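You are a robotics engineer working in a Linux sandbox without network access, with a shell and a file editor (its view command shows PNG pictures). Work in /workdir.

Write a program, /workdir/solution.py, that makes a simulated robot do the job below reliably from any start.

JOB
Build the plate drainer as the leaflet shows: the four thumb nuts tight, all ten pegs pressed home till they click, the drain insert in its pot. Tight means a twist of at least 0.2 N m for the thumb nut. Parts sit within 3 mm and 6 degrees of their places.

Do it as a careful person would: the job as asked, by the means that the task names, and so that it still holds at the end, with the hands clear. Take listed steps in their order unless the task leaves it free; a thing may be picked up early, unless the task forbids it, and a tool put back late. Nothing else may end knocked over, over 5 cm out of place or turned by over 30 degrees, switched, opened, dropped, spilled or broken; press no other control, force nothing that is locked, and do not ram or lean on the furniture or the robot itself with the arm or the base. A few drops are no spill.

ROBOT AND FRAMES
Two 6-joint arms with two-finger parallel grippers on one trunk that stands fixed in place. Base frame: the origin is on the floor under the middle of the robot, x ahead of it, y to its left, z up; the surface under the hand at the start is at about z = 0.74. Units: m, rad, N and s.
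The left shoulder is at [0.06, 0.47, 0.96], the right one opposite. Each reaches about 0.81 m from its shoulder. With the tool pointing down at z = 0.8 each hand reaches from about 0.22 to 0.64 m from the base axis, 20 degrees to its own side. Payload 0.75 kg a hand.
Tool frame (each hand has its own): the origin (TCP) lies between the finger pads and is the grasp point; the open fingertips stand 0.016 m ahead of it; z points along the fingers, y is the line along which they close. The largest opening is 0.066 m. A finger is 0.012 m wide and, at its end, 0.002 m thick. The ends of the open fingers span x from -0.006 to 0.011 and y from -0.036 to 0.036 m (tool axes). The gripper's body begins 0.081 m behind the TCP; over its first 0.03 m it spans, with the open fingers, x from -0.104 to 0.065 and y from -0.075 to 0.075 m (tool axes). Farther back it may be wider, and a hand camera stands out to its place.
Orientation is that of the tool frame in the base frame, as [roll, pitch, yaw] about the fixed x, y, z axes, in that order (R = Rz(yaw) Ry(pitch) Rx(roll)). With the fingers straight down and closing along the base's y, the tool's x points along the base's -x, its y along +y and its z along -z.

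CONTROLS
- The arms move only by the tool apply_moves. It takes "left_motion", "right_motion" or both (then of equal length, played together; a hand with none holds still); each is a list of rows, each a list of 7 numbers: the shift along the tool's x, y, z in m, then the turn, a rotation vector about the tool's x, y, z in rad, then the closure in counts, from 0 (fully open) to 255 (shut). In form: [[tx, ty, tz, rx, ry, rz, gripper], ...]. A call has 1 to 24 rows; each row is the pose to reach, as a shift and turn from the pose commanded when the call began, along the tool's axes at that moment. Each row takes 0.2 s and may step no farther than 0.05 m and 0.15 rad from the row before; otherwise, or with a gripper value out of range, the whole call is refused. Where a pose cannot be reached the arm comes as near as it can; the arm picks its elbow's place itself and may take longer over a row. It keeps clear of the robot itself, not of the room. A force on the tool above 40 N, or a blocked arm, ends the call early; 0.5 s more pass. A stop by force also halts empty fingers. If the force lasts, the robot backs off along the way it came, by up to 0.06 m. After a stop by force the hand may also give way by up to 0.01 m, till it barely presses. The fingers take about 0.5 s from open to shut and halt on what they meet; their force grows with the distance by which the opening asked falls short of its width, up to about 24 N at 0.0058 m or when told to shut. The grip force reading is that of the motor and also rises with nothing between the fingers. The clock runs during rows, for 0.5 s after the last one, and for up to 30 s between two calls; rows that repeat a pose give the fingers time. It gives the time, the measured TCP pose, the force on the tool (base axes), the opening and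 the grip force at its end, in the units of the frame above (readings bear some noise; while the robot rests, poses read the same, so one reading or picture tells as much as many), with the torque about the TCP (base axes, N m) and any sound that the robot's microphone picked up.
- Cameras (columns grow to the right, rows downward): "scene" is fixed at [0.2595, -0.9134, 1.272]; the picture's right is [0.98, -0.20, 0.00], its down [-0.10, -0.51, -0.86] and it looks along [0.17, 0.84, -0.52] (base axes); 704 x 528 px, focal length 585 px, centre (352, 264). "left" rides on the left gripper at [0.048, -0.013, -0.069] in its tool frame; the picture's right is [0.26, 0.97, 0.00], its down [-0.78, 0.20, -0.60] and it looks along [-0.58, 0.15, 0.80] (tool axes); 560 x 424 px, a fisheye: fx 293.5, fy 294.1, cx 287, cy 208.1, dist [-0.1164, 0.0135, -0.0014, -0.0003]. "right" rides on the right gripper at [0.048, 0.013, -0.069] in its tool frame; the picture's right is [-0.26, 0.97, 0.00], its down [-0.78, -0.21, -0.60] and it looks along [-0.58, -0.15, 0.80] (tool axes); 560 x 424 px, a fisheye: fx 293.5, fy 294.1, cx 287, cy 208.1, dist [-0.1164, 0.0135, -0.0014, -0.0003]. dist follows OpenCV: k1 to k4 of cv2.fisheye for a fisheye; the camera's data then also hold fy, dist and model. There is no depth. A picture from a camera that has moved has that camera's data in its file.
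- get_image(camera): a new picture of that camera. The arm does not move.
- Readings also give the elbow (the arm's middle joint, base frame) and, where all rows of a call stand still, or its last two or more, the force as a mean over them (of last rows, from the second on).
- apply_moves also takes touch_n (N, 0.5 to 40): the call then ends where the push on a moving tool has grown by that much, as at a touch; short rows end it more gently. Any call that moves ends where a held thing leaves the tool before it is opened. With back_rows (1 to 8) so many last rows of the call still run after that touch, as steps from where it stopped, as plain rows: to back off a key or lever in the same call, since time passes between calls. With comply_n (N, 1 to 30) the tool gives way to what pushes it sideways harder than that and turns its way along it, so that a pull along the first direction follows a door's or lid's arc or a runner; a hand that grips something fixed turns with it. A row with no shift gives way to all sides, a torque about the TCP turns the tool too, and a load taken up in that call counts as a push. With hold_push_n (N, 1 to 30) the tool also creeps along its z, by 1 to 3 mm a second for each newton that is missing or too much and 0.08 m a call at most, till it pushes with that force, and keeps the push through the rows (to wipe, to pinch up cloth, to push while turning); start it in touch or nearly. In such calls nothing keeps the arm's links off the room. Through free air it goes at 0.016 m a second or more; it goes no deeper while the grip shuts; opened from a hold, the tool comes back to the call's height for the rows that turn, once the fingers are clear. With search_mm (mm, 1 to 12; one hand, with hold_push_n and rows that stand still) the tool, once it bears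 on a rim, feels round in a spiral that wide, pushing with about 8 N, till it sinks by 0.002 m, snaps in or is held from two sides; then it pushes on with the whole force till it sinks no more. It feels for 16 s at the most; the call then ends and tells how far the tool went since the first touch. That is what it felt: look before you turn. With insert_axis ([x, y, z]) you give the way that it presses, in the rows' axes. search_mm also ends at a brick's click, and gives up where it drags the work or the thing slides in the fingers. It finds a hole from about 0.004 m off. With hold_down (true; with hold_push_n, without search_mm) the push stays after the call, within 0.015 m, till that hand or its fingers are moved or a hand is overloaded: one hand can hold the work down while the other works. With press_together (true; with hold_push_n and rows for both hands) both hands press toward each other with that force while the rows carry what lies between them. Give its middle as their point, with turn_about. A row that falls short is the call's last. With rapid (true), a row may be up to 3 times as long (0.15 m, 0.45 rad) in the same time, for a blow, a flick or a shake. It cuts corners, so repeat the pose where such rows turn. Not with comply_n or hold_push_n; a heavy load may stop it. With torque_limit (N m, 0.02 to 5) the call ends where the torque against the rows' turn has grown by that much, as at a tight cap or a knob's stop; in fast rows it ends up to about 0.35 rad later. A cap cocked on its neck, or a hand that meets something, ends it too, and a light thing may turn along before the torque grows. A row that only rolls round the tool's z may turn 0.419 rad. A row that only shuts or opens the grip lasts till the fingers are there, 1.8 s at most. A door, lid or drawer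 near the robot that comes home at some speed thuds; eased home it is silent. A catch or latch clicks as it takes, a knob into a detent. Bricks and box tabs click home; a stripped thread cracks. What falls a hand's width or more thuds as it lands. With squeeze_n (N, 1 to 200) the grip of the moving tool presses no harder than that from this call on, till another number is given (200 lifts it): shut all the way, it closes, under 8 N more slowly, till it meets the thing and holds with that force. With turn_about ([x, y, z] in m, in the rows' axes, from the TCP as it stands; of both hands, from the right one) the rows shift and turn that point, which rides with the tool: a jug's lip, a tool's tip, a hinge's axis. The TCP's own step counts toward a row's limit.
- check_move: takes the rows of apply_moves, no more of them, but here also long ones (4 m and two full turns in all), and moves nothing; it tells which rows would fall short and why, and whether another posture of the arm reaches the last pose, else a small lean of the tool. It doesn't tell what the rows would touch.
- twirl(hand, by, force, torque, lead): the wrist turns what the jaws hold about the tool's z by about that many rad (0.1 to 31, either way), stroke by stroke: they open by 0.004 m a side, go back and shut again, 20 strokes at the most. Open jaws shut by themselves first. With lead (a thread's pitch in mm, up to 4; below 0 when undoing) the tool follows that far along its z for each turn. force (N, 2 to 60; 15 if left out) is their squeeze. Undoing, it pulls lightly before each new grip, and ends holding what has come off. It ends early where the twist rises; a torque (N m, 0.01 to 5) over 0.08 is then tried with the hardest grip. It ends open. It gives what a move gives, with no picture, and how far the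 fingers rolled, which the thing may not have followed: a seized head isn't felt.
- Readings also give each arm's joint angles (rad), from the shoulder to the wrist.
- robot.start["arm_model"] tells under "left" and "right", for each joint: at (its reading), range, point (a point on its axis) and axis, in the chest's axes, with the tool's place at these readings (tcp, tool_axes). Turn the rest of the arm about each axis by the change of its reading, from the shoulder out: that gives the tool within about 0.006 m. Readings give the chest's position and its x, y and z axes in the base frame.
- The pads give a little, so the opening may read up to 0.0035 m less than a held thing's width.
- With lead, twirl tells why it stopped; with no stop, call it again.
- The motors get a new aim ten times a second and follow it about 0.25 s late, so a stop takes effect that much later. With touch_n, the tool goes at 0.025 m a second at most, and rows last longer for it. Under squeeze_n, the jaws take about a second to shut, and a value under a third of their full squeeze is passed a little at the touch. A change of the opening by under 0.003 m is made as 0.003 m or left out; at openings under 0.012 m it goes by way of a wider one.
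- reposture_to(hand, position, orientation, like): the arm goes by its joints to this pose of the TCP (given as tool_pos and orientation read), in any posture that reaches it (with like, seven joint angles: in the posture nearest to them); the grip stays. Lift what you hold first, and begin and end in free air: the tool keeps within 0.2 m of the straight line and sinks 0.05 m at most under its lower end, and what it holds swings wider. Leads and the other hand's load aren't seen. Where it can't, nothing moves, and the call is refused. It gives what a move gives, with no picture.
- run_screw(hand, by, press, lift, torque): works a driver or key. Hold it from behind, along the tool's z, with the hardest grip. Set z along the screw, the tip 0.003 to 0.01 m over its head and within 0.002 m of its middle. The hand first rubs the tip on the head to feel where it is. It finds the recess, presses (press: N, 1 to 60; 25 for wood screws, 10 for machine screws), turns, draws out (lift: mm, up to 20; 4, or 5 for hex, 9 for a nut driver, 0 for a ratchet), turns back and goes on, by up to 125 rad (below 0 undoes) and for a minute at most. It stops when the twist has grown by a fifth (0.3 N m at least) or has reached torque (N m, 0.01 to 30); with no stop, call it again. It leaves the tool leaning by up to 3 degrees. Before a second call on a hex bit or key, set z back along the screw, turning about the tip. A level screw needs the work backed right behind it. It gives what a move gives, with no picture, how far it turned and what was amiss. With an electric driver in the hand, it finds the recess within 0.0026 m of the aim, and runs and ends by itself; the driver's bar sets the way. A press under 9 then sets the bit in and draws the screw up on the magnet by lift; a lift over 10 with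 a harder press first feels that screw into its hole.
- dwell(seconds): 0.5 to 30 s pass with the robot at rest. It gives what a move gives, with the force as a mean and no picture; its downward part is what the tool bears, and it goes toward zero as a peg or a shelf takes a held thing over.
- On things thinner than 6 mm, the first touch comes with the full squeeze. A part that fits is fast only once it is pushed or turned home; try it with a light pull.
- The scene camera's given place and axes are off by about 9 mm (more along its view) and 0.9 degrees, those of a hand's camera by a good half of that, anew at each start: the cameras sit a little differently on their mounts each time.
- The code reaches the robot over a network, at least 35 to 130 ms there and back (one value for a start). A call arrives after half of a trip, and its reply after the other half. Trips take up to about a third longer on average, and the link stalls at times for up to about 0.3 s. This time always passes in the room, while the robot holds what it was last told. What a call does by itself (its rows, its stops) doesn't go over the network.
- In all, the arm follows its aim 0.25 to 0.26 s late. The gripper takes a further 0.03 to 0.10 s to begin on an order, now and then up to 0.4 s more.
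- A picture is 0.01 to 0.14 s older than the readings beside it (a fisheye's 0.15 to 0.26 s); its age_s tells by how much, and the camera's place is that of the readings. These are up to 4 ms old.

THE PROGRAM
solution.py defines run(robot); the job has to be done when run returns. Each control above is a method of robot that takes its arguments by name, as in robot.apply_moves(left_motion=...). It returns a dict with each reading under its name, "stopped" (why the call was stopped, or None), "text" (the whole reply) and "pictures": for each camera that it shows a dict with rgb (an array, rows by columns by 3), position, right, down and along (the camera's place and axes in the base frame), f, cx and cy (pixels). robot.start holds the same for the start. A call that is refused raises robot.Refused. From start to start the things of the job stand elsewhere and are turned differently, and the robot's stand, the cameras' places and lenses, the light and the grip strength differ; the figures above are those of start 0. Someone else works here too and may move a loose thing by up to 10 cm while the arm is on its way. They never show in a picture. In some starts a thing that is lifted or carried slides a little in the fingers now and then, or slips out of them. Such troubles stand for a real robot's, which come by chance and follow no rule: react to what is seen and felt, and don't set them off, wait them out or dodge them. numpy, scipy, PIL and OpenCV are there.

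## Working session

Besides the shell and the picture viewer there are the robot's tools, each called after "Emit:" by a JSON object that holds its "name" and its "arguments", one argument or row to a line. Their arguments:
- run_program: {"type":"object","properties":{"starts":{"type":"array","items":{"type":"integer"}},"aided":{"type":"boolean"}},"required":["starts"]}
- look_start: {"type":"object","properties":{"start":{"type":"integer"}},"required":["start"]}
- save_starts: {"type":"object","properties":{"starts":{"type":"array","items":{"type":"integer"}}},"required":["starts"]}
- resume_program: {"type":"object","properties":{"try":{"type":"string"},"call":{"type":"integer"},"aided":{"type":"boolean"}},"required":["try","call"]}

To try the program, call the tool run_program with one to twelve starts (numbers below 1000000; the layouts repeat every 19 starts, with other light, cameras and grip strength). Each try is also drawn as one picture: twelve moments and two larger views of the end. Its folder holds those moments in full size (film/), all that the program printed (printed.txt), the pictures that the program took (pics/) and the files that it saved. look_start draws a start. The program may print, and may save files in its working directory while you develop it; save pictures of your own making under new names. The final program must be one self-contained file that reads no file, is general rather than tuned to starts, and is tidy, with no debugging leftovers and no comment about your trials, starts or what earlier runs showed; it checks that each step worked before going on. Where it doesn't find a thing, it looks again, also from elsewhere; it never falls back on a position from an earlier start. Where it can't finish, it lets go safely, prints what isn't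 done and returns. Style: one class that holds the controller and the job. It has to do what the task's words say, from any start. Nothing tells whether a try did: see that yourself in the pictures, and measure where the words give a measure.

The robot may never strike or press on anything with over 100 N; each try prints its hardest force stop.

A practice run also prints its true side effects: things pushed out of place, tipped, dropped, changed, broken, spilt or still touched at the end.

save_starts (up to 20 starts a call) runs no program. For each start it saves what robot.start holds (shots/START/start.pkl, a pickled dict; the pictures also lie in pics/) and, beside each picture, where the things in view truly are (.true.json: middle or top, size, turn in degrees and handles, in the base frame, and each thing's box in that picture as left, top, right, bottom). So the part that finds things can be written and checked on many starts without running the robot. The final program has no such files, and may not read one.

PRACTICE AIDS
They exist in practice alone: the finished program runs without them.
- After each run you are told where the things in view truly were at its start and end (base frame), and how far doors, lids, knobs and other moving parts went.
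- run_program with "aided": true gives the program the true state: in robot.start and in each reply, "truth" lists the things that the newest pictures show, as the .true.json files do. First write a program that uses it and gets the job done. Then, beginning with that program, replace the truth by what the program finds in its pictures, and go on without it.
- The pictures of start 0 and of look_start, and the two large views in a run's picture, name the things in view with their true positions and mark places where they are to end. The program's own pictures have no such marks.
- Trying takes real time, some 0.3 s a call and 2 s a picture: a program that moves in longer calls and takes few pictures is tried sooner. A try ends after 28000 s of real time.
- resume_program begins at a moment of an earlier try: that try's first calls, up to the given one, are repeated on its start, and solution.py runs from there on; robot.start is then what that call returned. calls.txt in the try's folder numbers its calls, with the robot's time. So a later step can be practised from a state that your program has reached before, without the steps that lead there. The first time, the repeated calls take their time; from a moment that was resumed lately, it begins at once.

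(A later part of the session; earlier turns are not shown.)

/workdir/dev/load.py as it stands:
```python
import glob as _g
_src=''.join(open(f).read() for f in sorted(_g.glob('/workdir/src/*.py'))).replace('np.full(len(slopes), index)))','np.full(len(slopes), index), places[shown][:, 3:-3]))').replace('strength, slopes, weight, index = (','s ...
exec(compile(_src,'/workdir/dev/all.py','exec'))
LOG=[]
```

```bash
cd /workdir; sed -n 500,750p src/f_job.py; cat build.py
```

```text
            thing, = astray.args
        self.things = [other for other in self.things if other is not thing]
        if outside_base(self.base.pose, thing.pose[:3, 3]) < 0.03:
            self.find_base()
        return self.search(thing.kind, thing.pose[:3, 3])

    # ------------------------------------------------------------ handling

    def pick(self, thing, way):
        """Takes a part up, after a look from close by. Leaves it if it lies the other way round."""
        arm, tool = way.arm, thing.pose @ way.tool
        arm.opening = 0.066 if thing.kind != "peg" else 0.05
        arm.setbacks.append(tool)
        if self.travel(arm, raised(tool, 0.042)):
            self.sight_loose(thing, self.look(arm))
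            if size(gap(tool, thing.pose @ way.tool)[3:]) > 1:
                return False
            tool, arm.opening = thing.pose @ way.tool, way.grip.opening
            if (self.settle(arm, raised(tool, 0.03), (0.0015, 0.0015, 0.02)) and self.move(arm, [tool], step=0.012)
                    and self.grip(arm, 0) and abs(arm.width - way.grip.width + 0.0015) < 0.0045):
                slip, taken = carry(inverse(arm.pose), tool[:3, 3]) * [1, 0, 1], arm.pose
                arm.held, arm.hold, arm.in_hand, arm.source = thing, way.grip, shift(*slip) @ way.held, thing.pose
                if self.move(arm, [raised(taken, 0.04 if thing.kind == "peg" else 0.025)], step=0.008):
                    arm.setbacks.pop()
                    return True
                self.move(arm, [taken], step=0.008)
        self.let_go(arm, way.grip.opening)
        raise InterruptedError(thing)

    def let_go(self, arm, opening):
        """Opens the fingers and draws them back."""
        arm.held = None
        self.grip(arm, opening)
        self.fall_in_step(arm)
        back = arm.pose @ shift(z=-0.015)
        self.move(arm, [back, raised(back, 0.03)], step=0.015)

    def put_down(self, arm, released, rested):
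        """Sets the held part down at a pose, and sees how it has come to rest."""
        thing = arm.held
        tool = released @ inverse(arm.in_hand)
        self.travel(arm, raised(tool, 0.025))
        self.sight_held(arm, self.look(arm))
        pose = resting(thing.kind, released[:3, 3], tool[:3, :3] @ arm.in_hand[:3, :3],
                       underside(thing.kind, released))
        self.move(arm, [pose @ inverse(arm.in_hand)], step=0.008)
        thing.pose = frame((*thing.pose[:2, 3], rested[2, 3]), rested[:3, :3])
        self.let_go(arm, arm.hold.width + 0.016)
        self.sight_loose(thing, self.look(arm))

    def best_staging(self, thing, takes, ends, keep_out=False):
        """The best of the promising ways to put a part down that pass a full check."""
        land, passed = self.land(thing), []
        for plan in staging(self.arms, thing, takes, ends, land, self.allowed & ~np.bool_(keep_out))[:1500]:
            take = plan.take
            if any(size(plan.rested[:3, 3] - other.rested[:3, 3]) < 0.01 and other.total < np.inf for other in passed):
                continue
            tool = raised(plan.released @ inverse(take.held), 0.004 * bool(take.arm.held))
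            plan.total = plan.cost + cheapest(take.arm, tool[None], take.grip.width + 0.016, land)[0]
            if plan.total < np.inf:
                then = ways(self.arms, thing.kind, plan.rested, land, lambda arm: ends[arm.name])
                plan.total += then[0].cost if then else plan.stranded
                passed.append(plan)
                if len(passed) == 8:
                    break
        return min(passed, key=lambda plan: plan.total, default=None)

    def takes(self, thing, without=None):
        """The ways to take a part up with any grip; if there are none, those that leave less room."""
        def any_grip(_):
            return GRIPS[thing.kind]

        others = [other for other in self.things if other is not thing and other is not without]
        return (ways(self.arms, thing.kind, thing.pose, self.land(without), any_grip)
                or ways(self.arms, thing.kind, thing.pose,
                        lenient(relief(self.ground, others), 0.006 if thing.kind == "nut" else 0.002), any_grip, True))

    def restage(self, thing, ends=None, keep_out=False):
        """Moves a part to a better place and rights it as far as one grip allows. Tells whether it could."""
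        if ends is None:
            seat = next(seat for seat in self.open_seats + seats() if seat.kind == thing.kind)
            ends = endings(self.arms, seat.kind, self.place @ seat.pose, relief(self.ground, []))
        if thing.kind == "rail" and thing.pose[2, 2] < -0.5:
            ends = {arm.name: VAULT_GRIPS for arm in self.arms}
            takes = ways(self.arms, "rail", thing.pose, self.land(), lambda arm: VAULT_GRIPS)
            if any(self.turn_over(thing, take, keep_out) for take in takes):
                return True
        takes = self.takes(thing)
        plan = takes and self.best_staging(thing, takes, ends, keep_out)
        if plan and self.pick(thing, plan.take):
            self.put_down(plan.take.arm, plan.released, plan.rested)
        return bool(plan)

    def turn_over(self, rail, take, keep_out):
        """Turns a rail that lies on its back end over end. Tells whether there was room for that.

        The hand tilts till the rail hangs just past upright, sets its far end down and backs off in an arc,
        so that the rail swivels between the pads.
        """
        arm, land = take.arm, self.land(rail)
        spots = np.array([(*spot, yaw) for yaw in np.arange(0, 6.28, np.pi / 12)
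                          for spot in level_spots(land, self.allowed & ~np.bool_(keep_out), 0.26, 0.05, yaw)])
        if not len(spots):
            return False
        lanes = np.array([frame(spot[:3], rot(UP * spot[4])) for spot in spots])
        extra = spots[:, 3] + sum(strain(arm, lanes @ pose) for pose in VAULT[:-1:2])
        extra[clearance(land.wide, lanes @ VAULT[-3], BODY) < 0.015] = np.inf
        cost, index = cheapest(arm, lanes @ VAULT[-1], 0.046, land, extra)
        if cost < np.inf and self.pick(rail, take):
            self.travel(arm, lanes[index] @ VAULT[0])
            self.move(arm, lanes[index] @ VAULT[1:], step=0.015)
            rail.pose = lanes[index] @ shift(z=0.009)
            self.let_go(arm, 0.046)
            self.sight_loose(rail, self.look(arm))
        return cost < np.inf

    def make_room(self, thing, keep_out=False):
        """Moves away a loose neighbour of a part that the hand cannot get at, or else looks at it again."""
        def hindrance(other):
            return not self.takes(thing, other), size(other.pose[:2, 3] - thing.pose[:2, 3]) - other.pose[2, 3]

        near = [other for other in self.loose() if other is not thing
                and size(other.pose[:2, 3] - thing.pose[:2, 3]) < 0.2]
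        keep_out = keep_out | (np.hypot(GRID_X - thing.pose[0, 3], GRID_Y - thing.pose[1, 3]) < 0.2)
        if not any(self.restage(other, keep_out=keep_out) for other in sorted(near, key=hindrance)):
            raise InterruptedError(thing)

    def shove_off(self, thing, keep_out):
        if not self.restage(thing, keep_out=keep_out):
            self.make_room(thing, keep_out)

    def set_aside(self, arm, ends):
        """Puts the held part down where it can be taken afresh."""
        take = Record(arm=arm, grip=arm.hold, held=arm.in_hand, cost=0.0)
        plan = self.best_staging(arm.held, [take], ends) or Record(released=arm.source, rested=arm.source)
        self.put_down(arm, plan.released, plan.rested)

    def swivel(self, arm, tilt):
        """Stands the held peg on its foot and swings the hand round its cap, to another tilt."""
        def swung(pose, cap, angle):
            return pose @ frame(cap) @ spin(y=angle) @ frame(-cap)

        land, cap = self.land(arm.held), carry(arm.in_hand, [0, 0, 0.031])
        angle = hand_tilt(arm.in_hand) - tilt
        spots = level_spots(land, self.allowed, 0.03, 0.03, 0)
        stands = np.array([shift(x, y, z + 0.0425) @ turn for x, y, z, _ in spots for turn in TURNINGS["peg"][::2]])
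        tools = stands @ inverse(arm.in_hand)
        extra = (strain(arm, swung(tools, cap, -angle)) + np.repeat(spots[:, 3], 12)
                 + 3 * size(stands[:, :2, 3] - arm.pose[:2, 3]))
        cost, index = cheapest(arm, tools, arm.hold.width, land, extra)
        if cost == np.inf:
            return
        self.travel(arm, raised(tools[index], 0.02))
        self.move(arm, [raised(tools[index], -0.007)], step=0.008)
        start = raised(arm.pose, -0.0045)
        self.move(arm, [swung(start, cap, -angle * share) for share in np.arange(1, 9) / 8])
        arm.in_hand = swung(np.eye(4), cap, angle) @ arm.in_hand
        self.move(arm, [raised(arm.pose, 0.02)])

    # ------------------------------------------------------------ drawing the base near

    def work_place(self):
        """Where the base is in reach of both upright hands: at the table's edge, between the boards."""
        def merit(pose):
            room = [outside_base(pose, carry(board.pose, SKINS["board"][::7])).min() for board in self.of_kind("board")]
            return min(room + [0.008]) - 0.2 * abs(pose[1, 3] + 0.015)

        return max((frame((max(self.edge + 0.08, 0.38), y, TABLE), rot(-UP * np.pi / 2))
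                    for y in np.arange(-0.06, 0.06, 0.002)), key=merit)

    def bring_base(self, leeway=4):
        """Clears the way, and slides the base to the work place. With parts on it, it has more leeway."""
        goal, laden = self.place, any(thing.seat for thing in self.things)
        for _ in range(16):
            miss = gap(self.base.pose, goal) / (leeway if laden else 1)
            if size(miss[:2]) < 0.008 and abs(miss[5]) < 0.05:
                return
            path = [self.base.pose] + between(self.base.pose, [goal], 0.02, 0.04)
            clouds = [(carry(thing.pose, SKINS[thing.kind][::5]), thing) for thing in self.loose()]
            margins = [(min(outside_base(pose, cloud).min() for pose in path), thing) for cloud, thing in clouds]
            margin, nearest = min(margins, key=lambda pair: pair[0], default=(1.0, None))
            holds = margin > 0.006 and self.rim_holds(path)
            if holds:
                self.drag(goal, holds)
                continue
            if margin > 0.006 and laden:
                return
            if margin > 0.006:
                nearest = min(margins, key=lambda pair: pair[0] - 0.08 * (pair[1].kind in ("pot", "insert")))[1]
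            grid = np.dstack([GRID_X, GRID_Y, GRID_X])
            sweep = np.min([outside_base(pose, grid) for pose in path], 0)
            self.persist(self.shove_off, nearest, sweep < (0.12 if nearest.kind in ("pot", "insert") else 0.025))
        raise LookupError("the base could not be drawn near")

    def rim_holds(self, path):
        """For each arm, a tool pose on its own half of the base's near rim that is free all along a path."""
        holds, land = [], self.land(self.base)
        for arm in self.arms:
            tools = np.array([shift(-arm.side * u, -0.083, 0.0105) @ spin(z=end) @ spin(y=tilt) @ frame(axes=DOWN)
                              @ shift(-0.004, 0, -0.0145)
                              for u in np.arange(0.09, 0.145, 0.01) for end in (0, np.pi)
                              for tilt in (0, 0.15, -0.15, 0.3, -0.3, -0.45)])
            cost = np.array([0 if (arm.side * carry(tool, BODY)[:, 0]).max() < -0.018 else np.inf for tool in tools])
            for pose in path[::2] + path[-1:]:
                free = ((clearance(land.wide, pose @ tools, BODY) > 0.008)
                        & (clearance(land.tight, pose @ tools, fingers(0.02)[::2]) > 0))
                cost = np.maximum(cost, np.where(free, strain(arm, pose @ tools), np.inf))
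            if cost.min() == np.inf:
                return None
            holds.append(tools[cost.argmin()])
        return holds

    def drag(self, goal, holds):
        """Slides the base by its near rim, with one hand toward each end."""
        for arm, hold in zip(self.arms, holds):
            arm.opening = 0.05
            self.cross(arm, raised(self.base.pose @ hold, 0.05))
        for arm, hold in zip(self.arms, holds):
            expected = self.base.pose
            seen = self.sight_base(self.look(arm))
            if seen is None or size(gap(expected, seen)[:2]) > 0.012:
                self.let_go_both()
                self.find_base()
                return
            arm.opening = 0.02
            self.settle(arm, raised(seen @ hold, 0.02), (0.002, 0.002, 0.02))
            self.move(arm, [seen @ hold], step=0.008)
        for arm in self.arms:
            self.grip(arm, 0)
        path = between(self.base.pose, [goal], 0.012, 0.03)
        self.move_both([[pose @ inverse(self.base.pose) @ arm.pose for pose in path] for arm in self.arms])
        self.shift_base(goal)
        self.let_go_both()
        if all(self.sight_base(self.look(arm)) is None for arm in self.arms):
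            self.find_base()

    def let_go_both(self):
        for arm in self.arms:
            self.grip(arm, max(arm.opening, 0.02))
        self.move_both([between(arm.pose, [raised(arm.pose, 0.07)], 0.02, 0.1) for arm in self.arms])

    def find_base(self):
        """Looks for the base from three sides, anywhere near where it last was."""
        views = self.look_round(self.base.pose[:3, 3])
        spotted = [pose for view in views for pose in spot_base(view, self.base.pose, 0.13, 0.8)]
        rough = self.fit_base([self.base.pose] + spotted, views).pose
        guesses = [rough @ shift(x, y) for x in np.arange(-3, 4) * 0.025 for y in (0, -0.025, 0.025)]
        result = self.fit_base(guesses, views)
        if result.score < 0.45:
            raise LookupError("the base was lost from sight")
        self.shift_base(result.pose)
import sys,glob
src=''.join(open(f).read() for f in sorted(glob.glob('/workdir/src/*.py')))
if sys.argv[1:]!=['final']:
    cfg=eval('dict(%s)'%','.join(sys.argv[1:]))
    src+='\n\nCFG = %r\n'%cfg+open('/workdir/dev/harness.py').read()
compile(src,'solution.py','exec'); open('/workdir/solution.py','w').write(src); print(len(src.splitlines()),'lines')
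```

```bash
cd /workdir; ./py dev/ov.py 055_start60 133 151 176 218 242 255 -c 3 -s .6; ls runs/055_start60 | head; nproc
```

```text
calls.txt
ck
film
film.png
log.txt
looks.pkl
pics
printed.txt
solution.py
2
```

View /workdir/v/s.png

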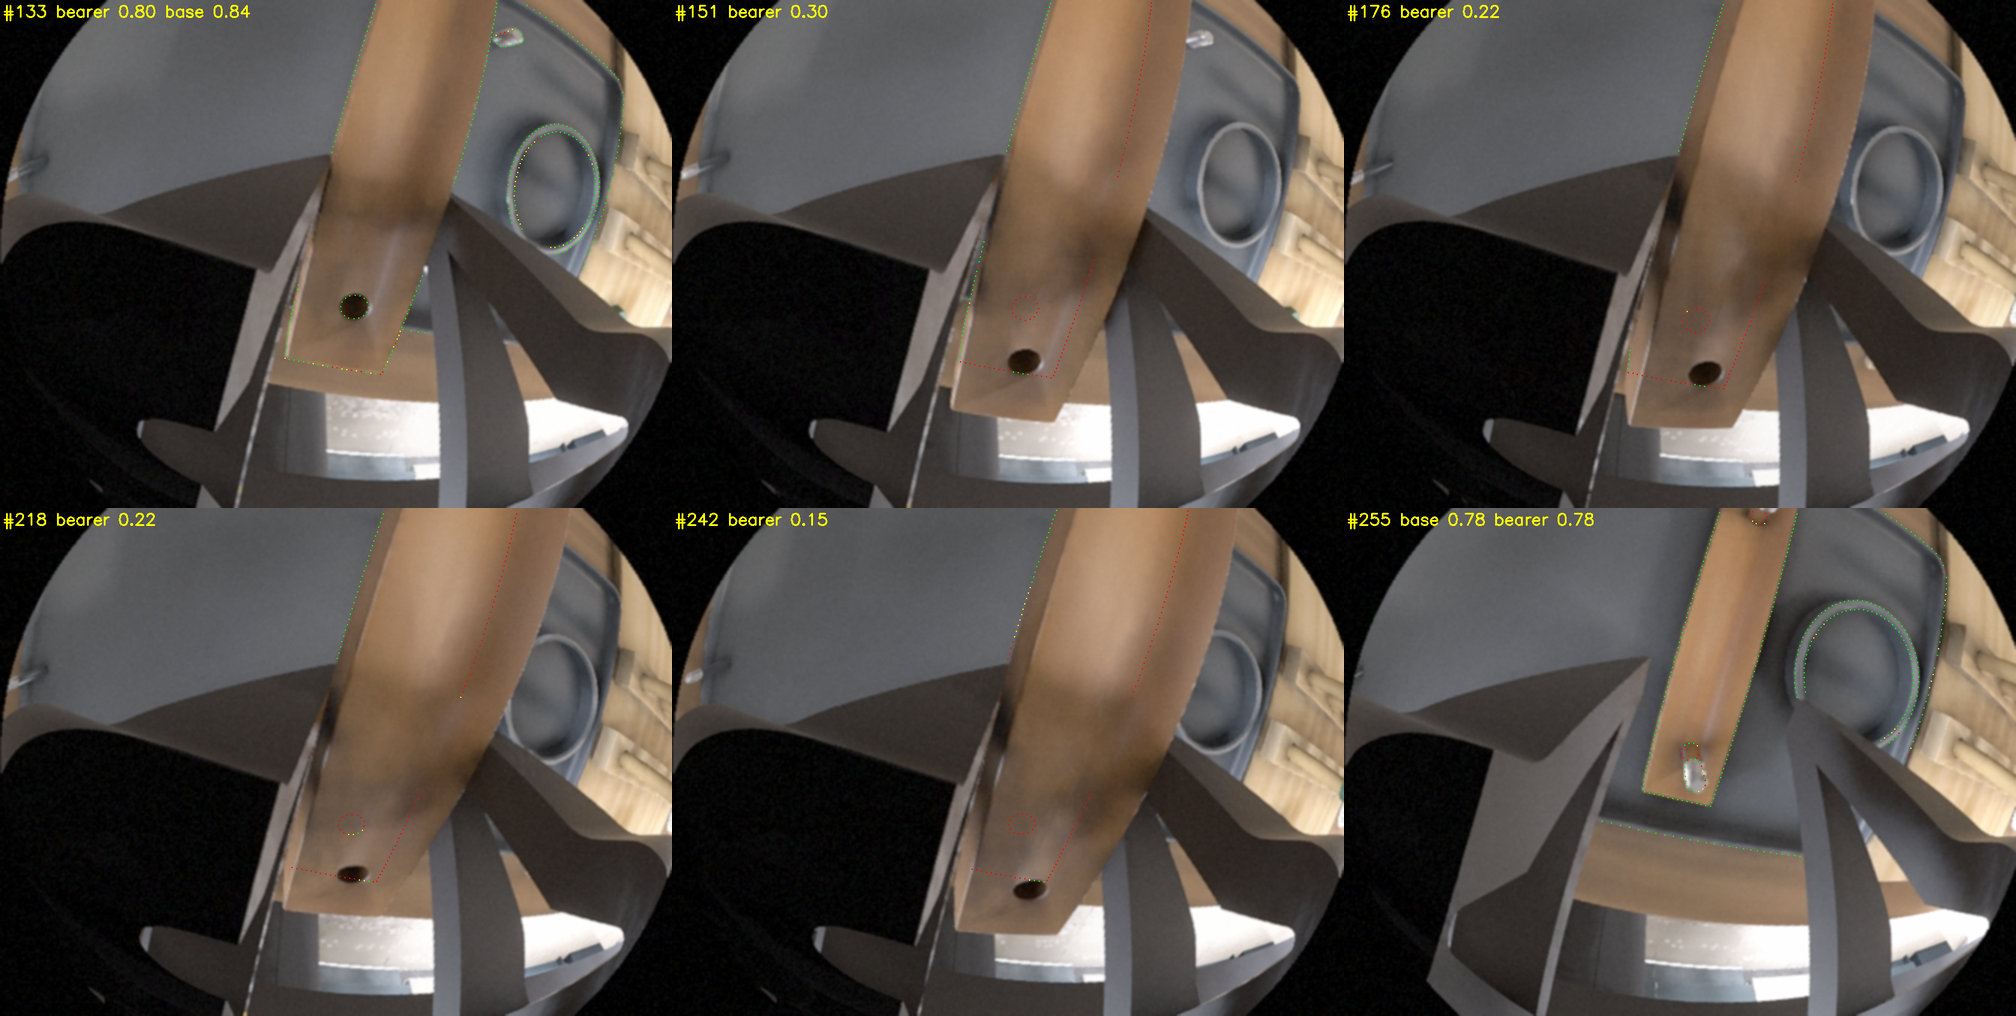

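```bash
cd /workdir; cat dev/ov.py; sed -n 1,140p runs/055_start60/log.txt | cut -c1-200 | head -150
```

```text
"""./py dev/ov.py RUN n n n ... : overlays of the fits made in these looks -> v/s.png"""
import sys,glob,os,pickle
sys.path.insert(0,'/workdir/dev')
exec(open('/workdir/dev/load.py').read())
from sheet import sheet
np.set_printoptions(precision=2,suppress=True,linewidth=200)
_c={}
def rundata(run):
    if run not in _c:
        run=os.path.basename(glob.glob(f'/workdir/runs/{run}*')[0]) if not os.path.isdir(f'/workdir/runs/{run}') else run
        D=pickle.load(open(f'/workdir/runs/{run}/looks.pkl','rb'))
        fs=sorted([f for f in glob.glob(f'/workdir/runs/{run}/pics/*.png') if not os.path.basename(f).startswith('000')],key=lambda f:int(os.path.basename(f).split('_')[0]))
        for L,f in zip(D['looks'][::-1],fs[::-1]): L['file']=f
        D['by']={L['n']:L for L in D['looks']}; _c[run]=D
    return _c[run]
def view_of(L):
    rgb=cv2.GaussianBlur(cv2.imread(L['file'])[...,::-1].astype(np.float32),(0,0),.7); lens=L['lens']
    rows,columns=np.indices(rgb.shape[:2]); inside=np.hypot(columns-lens['cx'],rows-lens['cy'])<.945*lens['f']
    blank=np.where(np.pad(inside[2:-2,2:-2],2),-9,9).astype(np.float32); v=Record(lens=lens,rgb=rgb,blank=blank,width=L['width'],given=L['given'],reading=L['reading'])
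    if 'camera' in L:
        v.camera=L['camera']; v.hand=blank.copy()
        for p in finger_shape(v.width): paint(v.hand,lens,inverse(L['mount']),p,9,3)
        v.cover=v.hand; v.things=[Record(kind=k,pose=p,seat=s,held=h) for k,p,s,h in L['things']]
    return v
def canvas(v,z=2,g=.7): return cv2.resize((255*(v.rgb/255)**g).astype(np.uint8),None,fx=z,fy=z,interpolation=cv2.INTER_CUBIC)
def drawfit(v,parts,pose,im,z=2):
    for s,sl,w,idx,pl in edge_profiles(v,parts,pose,4):
        o,c=best_edges(s,np.zeros(len(s)),1.5); m=c*np.exp(-.5*(o/1.2)**2)
        for u,k in zip(pl[:,4],m):
            x,y=np.round((u+.5)*z-.5).astype(int); im[max(y,0):y+2,max(x,0):x+2]=(0,255,0) if k>.5 else (255,255,0) if k>.2 else (255,0,0)
    return im
def overlay(L,z=2):
    v=view_of(L); im=canvas(v,z); best={}
    for f in L['fits']:
        if f['kind'] and (f['kind'] not in best or f['score']>best[f['kind']]['score'] or True) :
            key=(f['kind'],f['camera'] is L.get('mount') or np.allclose(f['camera'],L.get('mount',0)))
            if key not in best or f['score']>best[key]['score']: best[key]=f
    for (kind,own),f in best.items():
        w=Record(**vars(v)); w.camera=f['camera']
        if not own: cover_up(w,[t for t in v.things if t.kind!='board' and not (t.kind==kind and size(t.pose[:3,3]-f['guess'][:3,3])<.012)])
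        drawfit(w,SHAPES[kind],f['pose'],im,z)
    cv2.putText(im,'#%d '%L['n']+' '.join('%s %.2f'%(k[0],f['score']) for k,f in best.items()),(4,14*z),0,.45*z,(255,255,0),z//2+1)
    return im
if __name__=='__main__':
    import argparse; a=argparse.ArgumentParser(); a.add_argument('items',nargs='*'); a.add_argument('-c',type=int,default=2); a.add_argument('-s',type=float,default=.7); a.add_argument('-z',type=int,default=2); a.add_argument('--crop',type=lambda s:tuple(map(int,s.split(','))))
    a=a.parse_args(); ims=[]
    for it in a.items:
        if it.isdigit() and '_' not in it: 
            im=overlay(D['by'][int(it)],a.z)
            if a.crop: x0,y0,x1,y1=[c*a.z for c in a.crop]; im=im[y0:y1,x0:x1]
            ims.append(im)
        else: D=rundata(it)
    sheet(ims,'/workdir/v/s.png',a.c,a.s)
> prepare 
  #1 1.0 rep R0 (274.0,-147.7,1027.0) s0.471 q5=0.98 F[5, 8, 2] Tz0.01 w66.0
  #2 2.1 rep L0 (273.6,149.1,1026.7) s0.471 q5=-0.98 F[6, -9, 3] Tz0.04 w66.0
  #3 3.1 app L2 (269.6,149.7,1030.5) s0.468 q5=-0.99 F[6, -9, 3] Tz0.04 w66.0 R2 (270.8,-150.6,1030.5) s0.469 q5=0.98 F[6, 8, 3] Tz0.00 w66.0
  image keys ['stopped', 'text', 'taken', 'pictures'] 'taken'
  #6 5.1 app L5 (398.4,149.2,996.7) s0.524 q5=-0.76 F[-9, 8, -4] Tz-0.05 w66.0 R5 (397.5,-151.7,998.1) s0.522 q5=0.75 F[-9, -9, -3] Tz0.01 w66.0
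  #9 7.1 app L5 (498.5,150.4,918.3) s0.516 q5=-0.34 F[1, -1, 3] Tz-0.01 w66.0 R5 (498.9,-152.7,917.8) s0.516 q5=0.34 F[0, 0, 2] Tz0.03 w66.0
  #12 9.9 app L9 (419.0,150.9,901.4) s0.429 q5=0.95 F[9, -6, 0] Tz0.01 w66.0 R9 (421.6,-149.2,901.1) s0.431 q5=-0.94 F[8, 6, 0] Tz-0.07 w66.0
  #15 12.9 app L10 (419.4,191.1,928.1) s0.493 q5=1.90 F[-10, 7, -2] Tz-0.05 w66.0 R10 (419.4,-191.2,929.0) s0.493 q5=-1.90 F[-10, -6, -3] Tz0.05 w66.0
  #18 16.2 app L11 (420.4,360.8,969.2) s0.412 q5=1.07 F[10, -2, 0] Tz0.01 w66.0 R11 (420.9,-359.5,971.7) s0.414 q5=-1.06 F[9, 3, 2] Tz0.00 w66.0
  #21 19.5 app L11 (559.6,400.9,998.7) s0.525 q5=-0.15 F[-12, 2, -3] Tz0.02 w66.0 R11 (558.8,-402.5,999.4) s0.525 q5=0.15 F[-13, -1, -5] Tz-0.03 w66.0
  #24 22.2 app L9 (560.8,301.8,978.6) s0.572 q5=-1.37 F[-16, 6, -5] Tz0.02 w66.0 R9 (558.6,-300.1,977.6) s0.571 q5=1.37 F[-16, -6, -5] Tz0.02 w66.0
  #27 24.4 app L6 (470.1,152.0,930.5) s0.522 q5=-1.90 F[13, -8, 2] Tz0.00 w66.0 R6 (471.4,-151.5,931.2) s0.524 q5=1.90 F[12, 8, 1] Tz-0.03 w66.0
  #30 26.9 app L8 (471.8,169.2,932.6) s0.444 q5=-2.72 F[10, -5, -1] Tz-0.03 w66.0 R8 (469.8,-170.2,931.6) s0.441 q5=2.70 F[10, 5, 0] Tz0.01 w66.0
  #33 31.2 app L16 (359.4,299.2,930.3) s0.384 q5=-0.87 F[8, -4, 0] Tz-0.05 w66.0 R16 (358.5,-299.5,930.3) s0.384 q5=0.86 F[8, 4, -1] Tz0.05 w66.0
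  #36 33.4 app L6 (421.0,422.3,1018.4) s0.447 q5=-0.13 F[-9, 1, -4] Tz-0.03 w66.0 R6 (420.1,-418.7,1016.2) s0.446 q5=0.14 F[-8, -1, -3] Tz0.04 w66.0
  #39 35.4 app L5 (279.5,401.2,1029.2) s0.354 q5=-0.31 F[6, -1, 3] Tz0.01 w66.0 R5 (281.0,-402.4,1031.7) s0.356 q5=0.30 F[7, 1, 2] Tz-0.01 w66.0
  #42 44.0 dwe
< prepare None
CHECKPOINT 42 t 44 wall 137
> bring_base 
  > restage nut@(332.5,-76.7,746.9) l0
    > pick nut@(332.5,-76.7,746.9) l0 right a0.00 r0.0 o44 c0.0
      > travel right (332.5,-76.7,801.4)l0
        #43 62.1 app R18 (332.4,-76.5,800.0) s0.480 q5=-0.10 F[2, 2, 4] Tz-0.02 w66.0
           e(-0.0,0.2,-1.4) 222100
      < travel True
      look #44
      - sight_loose nut@(332.5,-76.7,746.9) l0 = None [2 fits s0.84 n82 d(-0.4,-0.2,0.5) r(-0.2,-0.4,0.6)]
      #45 63.6 app R3 (331.7,-77.9,787.1) s0.480 q5=-0.10 F[-1, -1, 2] Tz-0.02 w43.0
         e(-0.4,-1.0,-2.8) 122102
      #46 65.0 app R4 (331.6,-77.2,759.0) s0.478 q5=-0.10 F[3, 2, 3] Tz-0.01 w43.0
         e(-0.5,-0.3,-0.9) 122100
      #47 66.4 app R1 (331.4,-77.1,758.8) s0.478 q5=-0.10 F[-2, -2, 0] Tz0.02 w24.3
      #48 68.1 app R5 (330.6,-77.8,783.0) s0.479 q5=-0.09 F[1, 1, -4] Tz-0.00 w24.3
         e(-0.8,-0.8,-0.8) 100121
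    < pick True
    > put_down right (500.0,-268.0,756.9)l0 (500.0,-268.0,756.9)l0
      > travel right (499.8,-268.4,793.3)l0
        #49 72.0 app R16 (500.5,-268.4,793.2) s0.485 q5=-0.63 F[3, 2, 3] Tz-0.02 w24.3
           e(0.7,-0.0,-0.1) 022100
      < travel True
      look #50
      - sight_held right = True [1 fits s0.76 n84 d(-0.8,0.1,0.2) r(-0.7,-8.2,-0.3)]
      #51 73.8 app R5 (500.4,-268.9,769.2) s0.483 q5=-0.64 F[3, 0, 8] Tz0.04 w24.3
         e(1.0,0.3,0.7) 122101
      > let_go right 0.0416
        #52 75.2 app R1 (500.1,-269.1,768.4) s0.483 q5=-0.64 F[-1, -1, -2] Tz-0.01 w41.3
        #53 77.2 app R6 (499.3,-269.5,811.2) s0.485 q5=-0.64 F[-1, -2, -5] Tz-0.06 w41.3
           e(-0.8,-0.3,-2.2) 100121
      < let_go None
      look #54
      - sight_loose nut@(501.0,-267.7,756.9) l0 = None [2 fits s0.81 n81 d(-0.3,-0.2,0.6) r(-0.7,-0.1,-0.9)]
    < put_down None
  < restage True
  > restage nut@(304.3,79.4,746.3) l0
    > pick nut@(304.3,79.4,746.3) l0 right a-0.26 r0.0 o44 c0.5
      > travel right (304.9,80.4,801.5)l14
        #55 82.3 app R19 (304.1,82.4,801.7) s0.553 q5=0.13 F[-6, -14, 0] Tz0.00 w66.0
           e(-0.8,2.0,0.2) 220002
      < travel True
      look #56
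      - sight_loose nut@(304.3,79.4,746.3) l0 = None [2 fits s0.83 n85 d(-0.5,-0.7,0.5) r(-0.2,-1.0,1.4)]
      #57 83.9 app R3 (304.4,80.1,789.8) s0.551 q5=0.13 F[1, 3, 2] Tz-0.06 w43.0
         e(-0.0,0.4,-0.2) 022101
      #58 85.3 app R4 (304.4,79.9,759.0) s0.550 q5=0.13 F[2, 4, 4] Tz-0.02 w43.0
         e(0.0,0.2,-1.0) 122001
      #59 86.7 app R1 (304.4,80.7,760.0) s0.551 q5=0.13 F[-3, -7, 0] Tz-0.03 w25.5
      #60 88.4 app R5 (304.6,80.8,784.1) s0.552 q5=0.13 F[0, -3, -5] Tz0.05 w25.5
         e(0.2,0.1,-0.9) 100121
    < pick True
    > put_down right (320.0,-212.0,756.8)l0 (320.0,-212.0,756.8)l0
      > travel right (321.3,-213.6,795.0)l14
        #61 93.2 app R20 (320.4,-214.7,793.2) s0.375 q5=2.07 F[6, 8, -4] Tz-0.01 w25.5
        #62 94.2 app R2 (320.3,-214.9,793.2) s0.374 q5=2.07 F[4, 7, -3] Tz0.02 w25.5
           e(-1.0,-1.3,-1.8) 002002
      < travel True
      look #63
      - sight_held right = True [1 fits s0.77 n84 d(-2.4,0.0,-0.5) r(-0.3,-3.3,-0.7)]
      #64 96.0 app R5 (319.4,-212.7,768.9) s0.375 q5=2.11 F[-2, -4, 3] Tz0.05 w25.5
         e(-0.6,-0.8,-0.1) 220002
      > let_go right 0.0416
        #65 97.5 app R1 (319.8,-212.4,768.9) s0.375 q5=2.11 F[1, 0, -1] Tz-0.04 w41.5
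        #66 99.1 app R5 (315.2,-211.7,812.2) s0.375 q5=2.07 F[-1, -3, -6] Tz-0.01 w41.5
           e(-2.1,-2.2,-1.1) 200220
      < let_go None
      look #67
      - sight_loose nut@(319.5,-212.8,756.8) l0 = None [2 fits s0.83 n84 d(0.0,0.5,0.0) r(-0.7,-1.8,0.9)]
    < put_down None
  < restage True
  > restage bearer@(282.8,231.2,746.8) l0
    > pick bearer@(282.8,231.2,746.8) l0 left a0.52 r0.0 o44 c0.7
      > travel left (283.8,222.8,797.5)l29
        #68 103.7 app R15 (289.5,-418.6,1021.4) s0.352 q5=0.22 F[7, 3, 3] Tz-0.00 w41.5
           e(-0.5,1.4,1.4) 002220
        #69 108.0 app L18 (281.6,225.2,797.1) s0.416 q5=0.35 F[0, -1, 4] Tz-0.02 w66.0
           e(-2.1,2.4,-0.4) 022200
      < travel True
      look #70
      - sight_loose bearer@(282.8,231.2,746.8) l0 = None [1 fits s0.91 n196 d(0.4,0.3,0.5) r(0.4,-2.0,2.8)]
      #71 109.4 app L3 (283.0,224.0,785.5) s0.419 q5=0.34 F[-5, 7, 2] Tz0.00 w44.0
         e(-1.1,0.8,-0.5) 220100
      #72 110.9 app L4 (283.3,224.2,756.9) s0.419 q5=0.33 F[-3, 5, 4] Tz-0.04 w44.0
         e(-0.9,1.0,1.0) 220200
      #73 112.3 app L1 (284.0,224.3,756.9) s0.419 q5=0.32 F[1, -1, 0] Tz0.00 w25.0
      #74 114.0 app L5 (283.1,224.7,780.4) s0.418 q5=0.34 F[6, -6, -6] Tz0.01 w25.0
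         e(-0.9,0.4,-1.5) 102022
    < pick True
    > put_down left (348.0,544.0,748.0)l0 (348.0,544.0,748.0)l0
      > travel left (355.0,542.0,782.6)l29
        #75 117.8 app L16 (355.4,541.9,782.8) s0.395 q5=0.27 F[2, -1, 3] Tz-0.03 w25.0
           e(0.4,-0.1,0.2) 222000
      < travel True
      look #76
      - sight_held left = True [1 fits s0.83 n199 d(0.4,0.0,0.4) r(-5.1,-6.6,-3.9)]
      #77 119.7 app L5 (355.9,542.0,758.4) s0.395 q5=0.25 F[1, 1, 3] Tz0.03 w25.0
         e(0.4,0.1,0.0) 021200
      > let_go left 0.042
        #78 120.7 app L1 (355.4,541.6,757.1) s0.394 q5=0.25 F[0, 0, 0] Tz0.00 w42.0
        #79 122.6 app L6 (359.9,538.8,798.5) s0.399 q5=0.27 F[-2, 1, -6] Tz-0.00 w42.0
           e(-2.6,-0.7,-1.6) 000022
      < let_go None
      look #80
      - sight_loose bearer@(348.4,544.1,748.0) l0 = None [1 fits s0.94 n194 d(-0.1,-0.4,-0.7) r(2.0,-2.3,-2.6)]
    < put_down None
  < restage True
  > restage nut@(281.3,-16.6,746.4) l0
    > pick nut@(281.3,-16.6,746.4) l0 right a0.00 r0.0 o44 c0.0
      > travel right (281.3,-16.6,800.9)l0
        #81 126.5 app L13 (288.4,419.9,1018.1) s0.350 q5=-0.21 F[6, -1, 2] Tz0.04 w42.0
           e(-1.6,-0.1,-1.9) 002000
        #82 131.2 app R20 (282.9,-15.8,800.1) s0.507 q5=0.60 F[1, 4, 4] Tz-0.02 w65.5
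        #83 132.1 app R1 (282.7,-16.0,799.8) s0.507 q5=0.60 F[1, 3, 3] Tz-0.04 w65.5
           e(1.4,0.6,-1.1) 222002
      < travel True
      look #84
      - sight_loose nut@(281.3,-16.6,746.4) l0 = None [2 fits s0.80 n82 d(-0.5,-0.2,0.7) r(1.8,-0.5,3.0)]
      #85 133.6 app R3 (281.4,-16.2,789.3) s0.505 q5=0.60 F[2, 3, 4] Tz-0.03 w43.5
         e(0.5,0.7,-0.3) 222101
      #86 135.0 app R4 (280.8,-18.3,760.7) s0.502 q5=0.59 F[2, 4, 2] Tz0.02 w43.5
```

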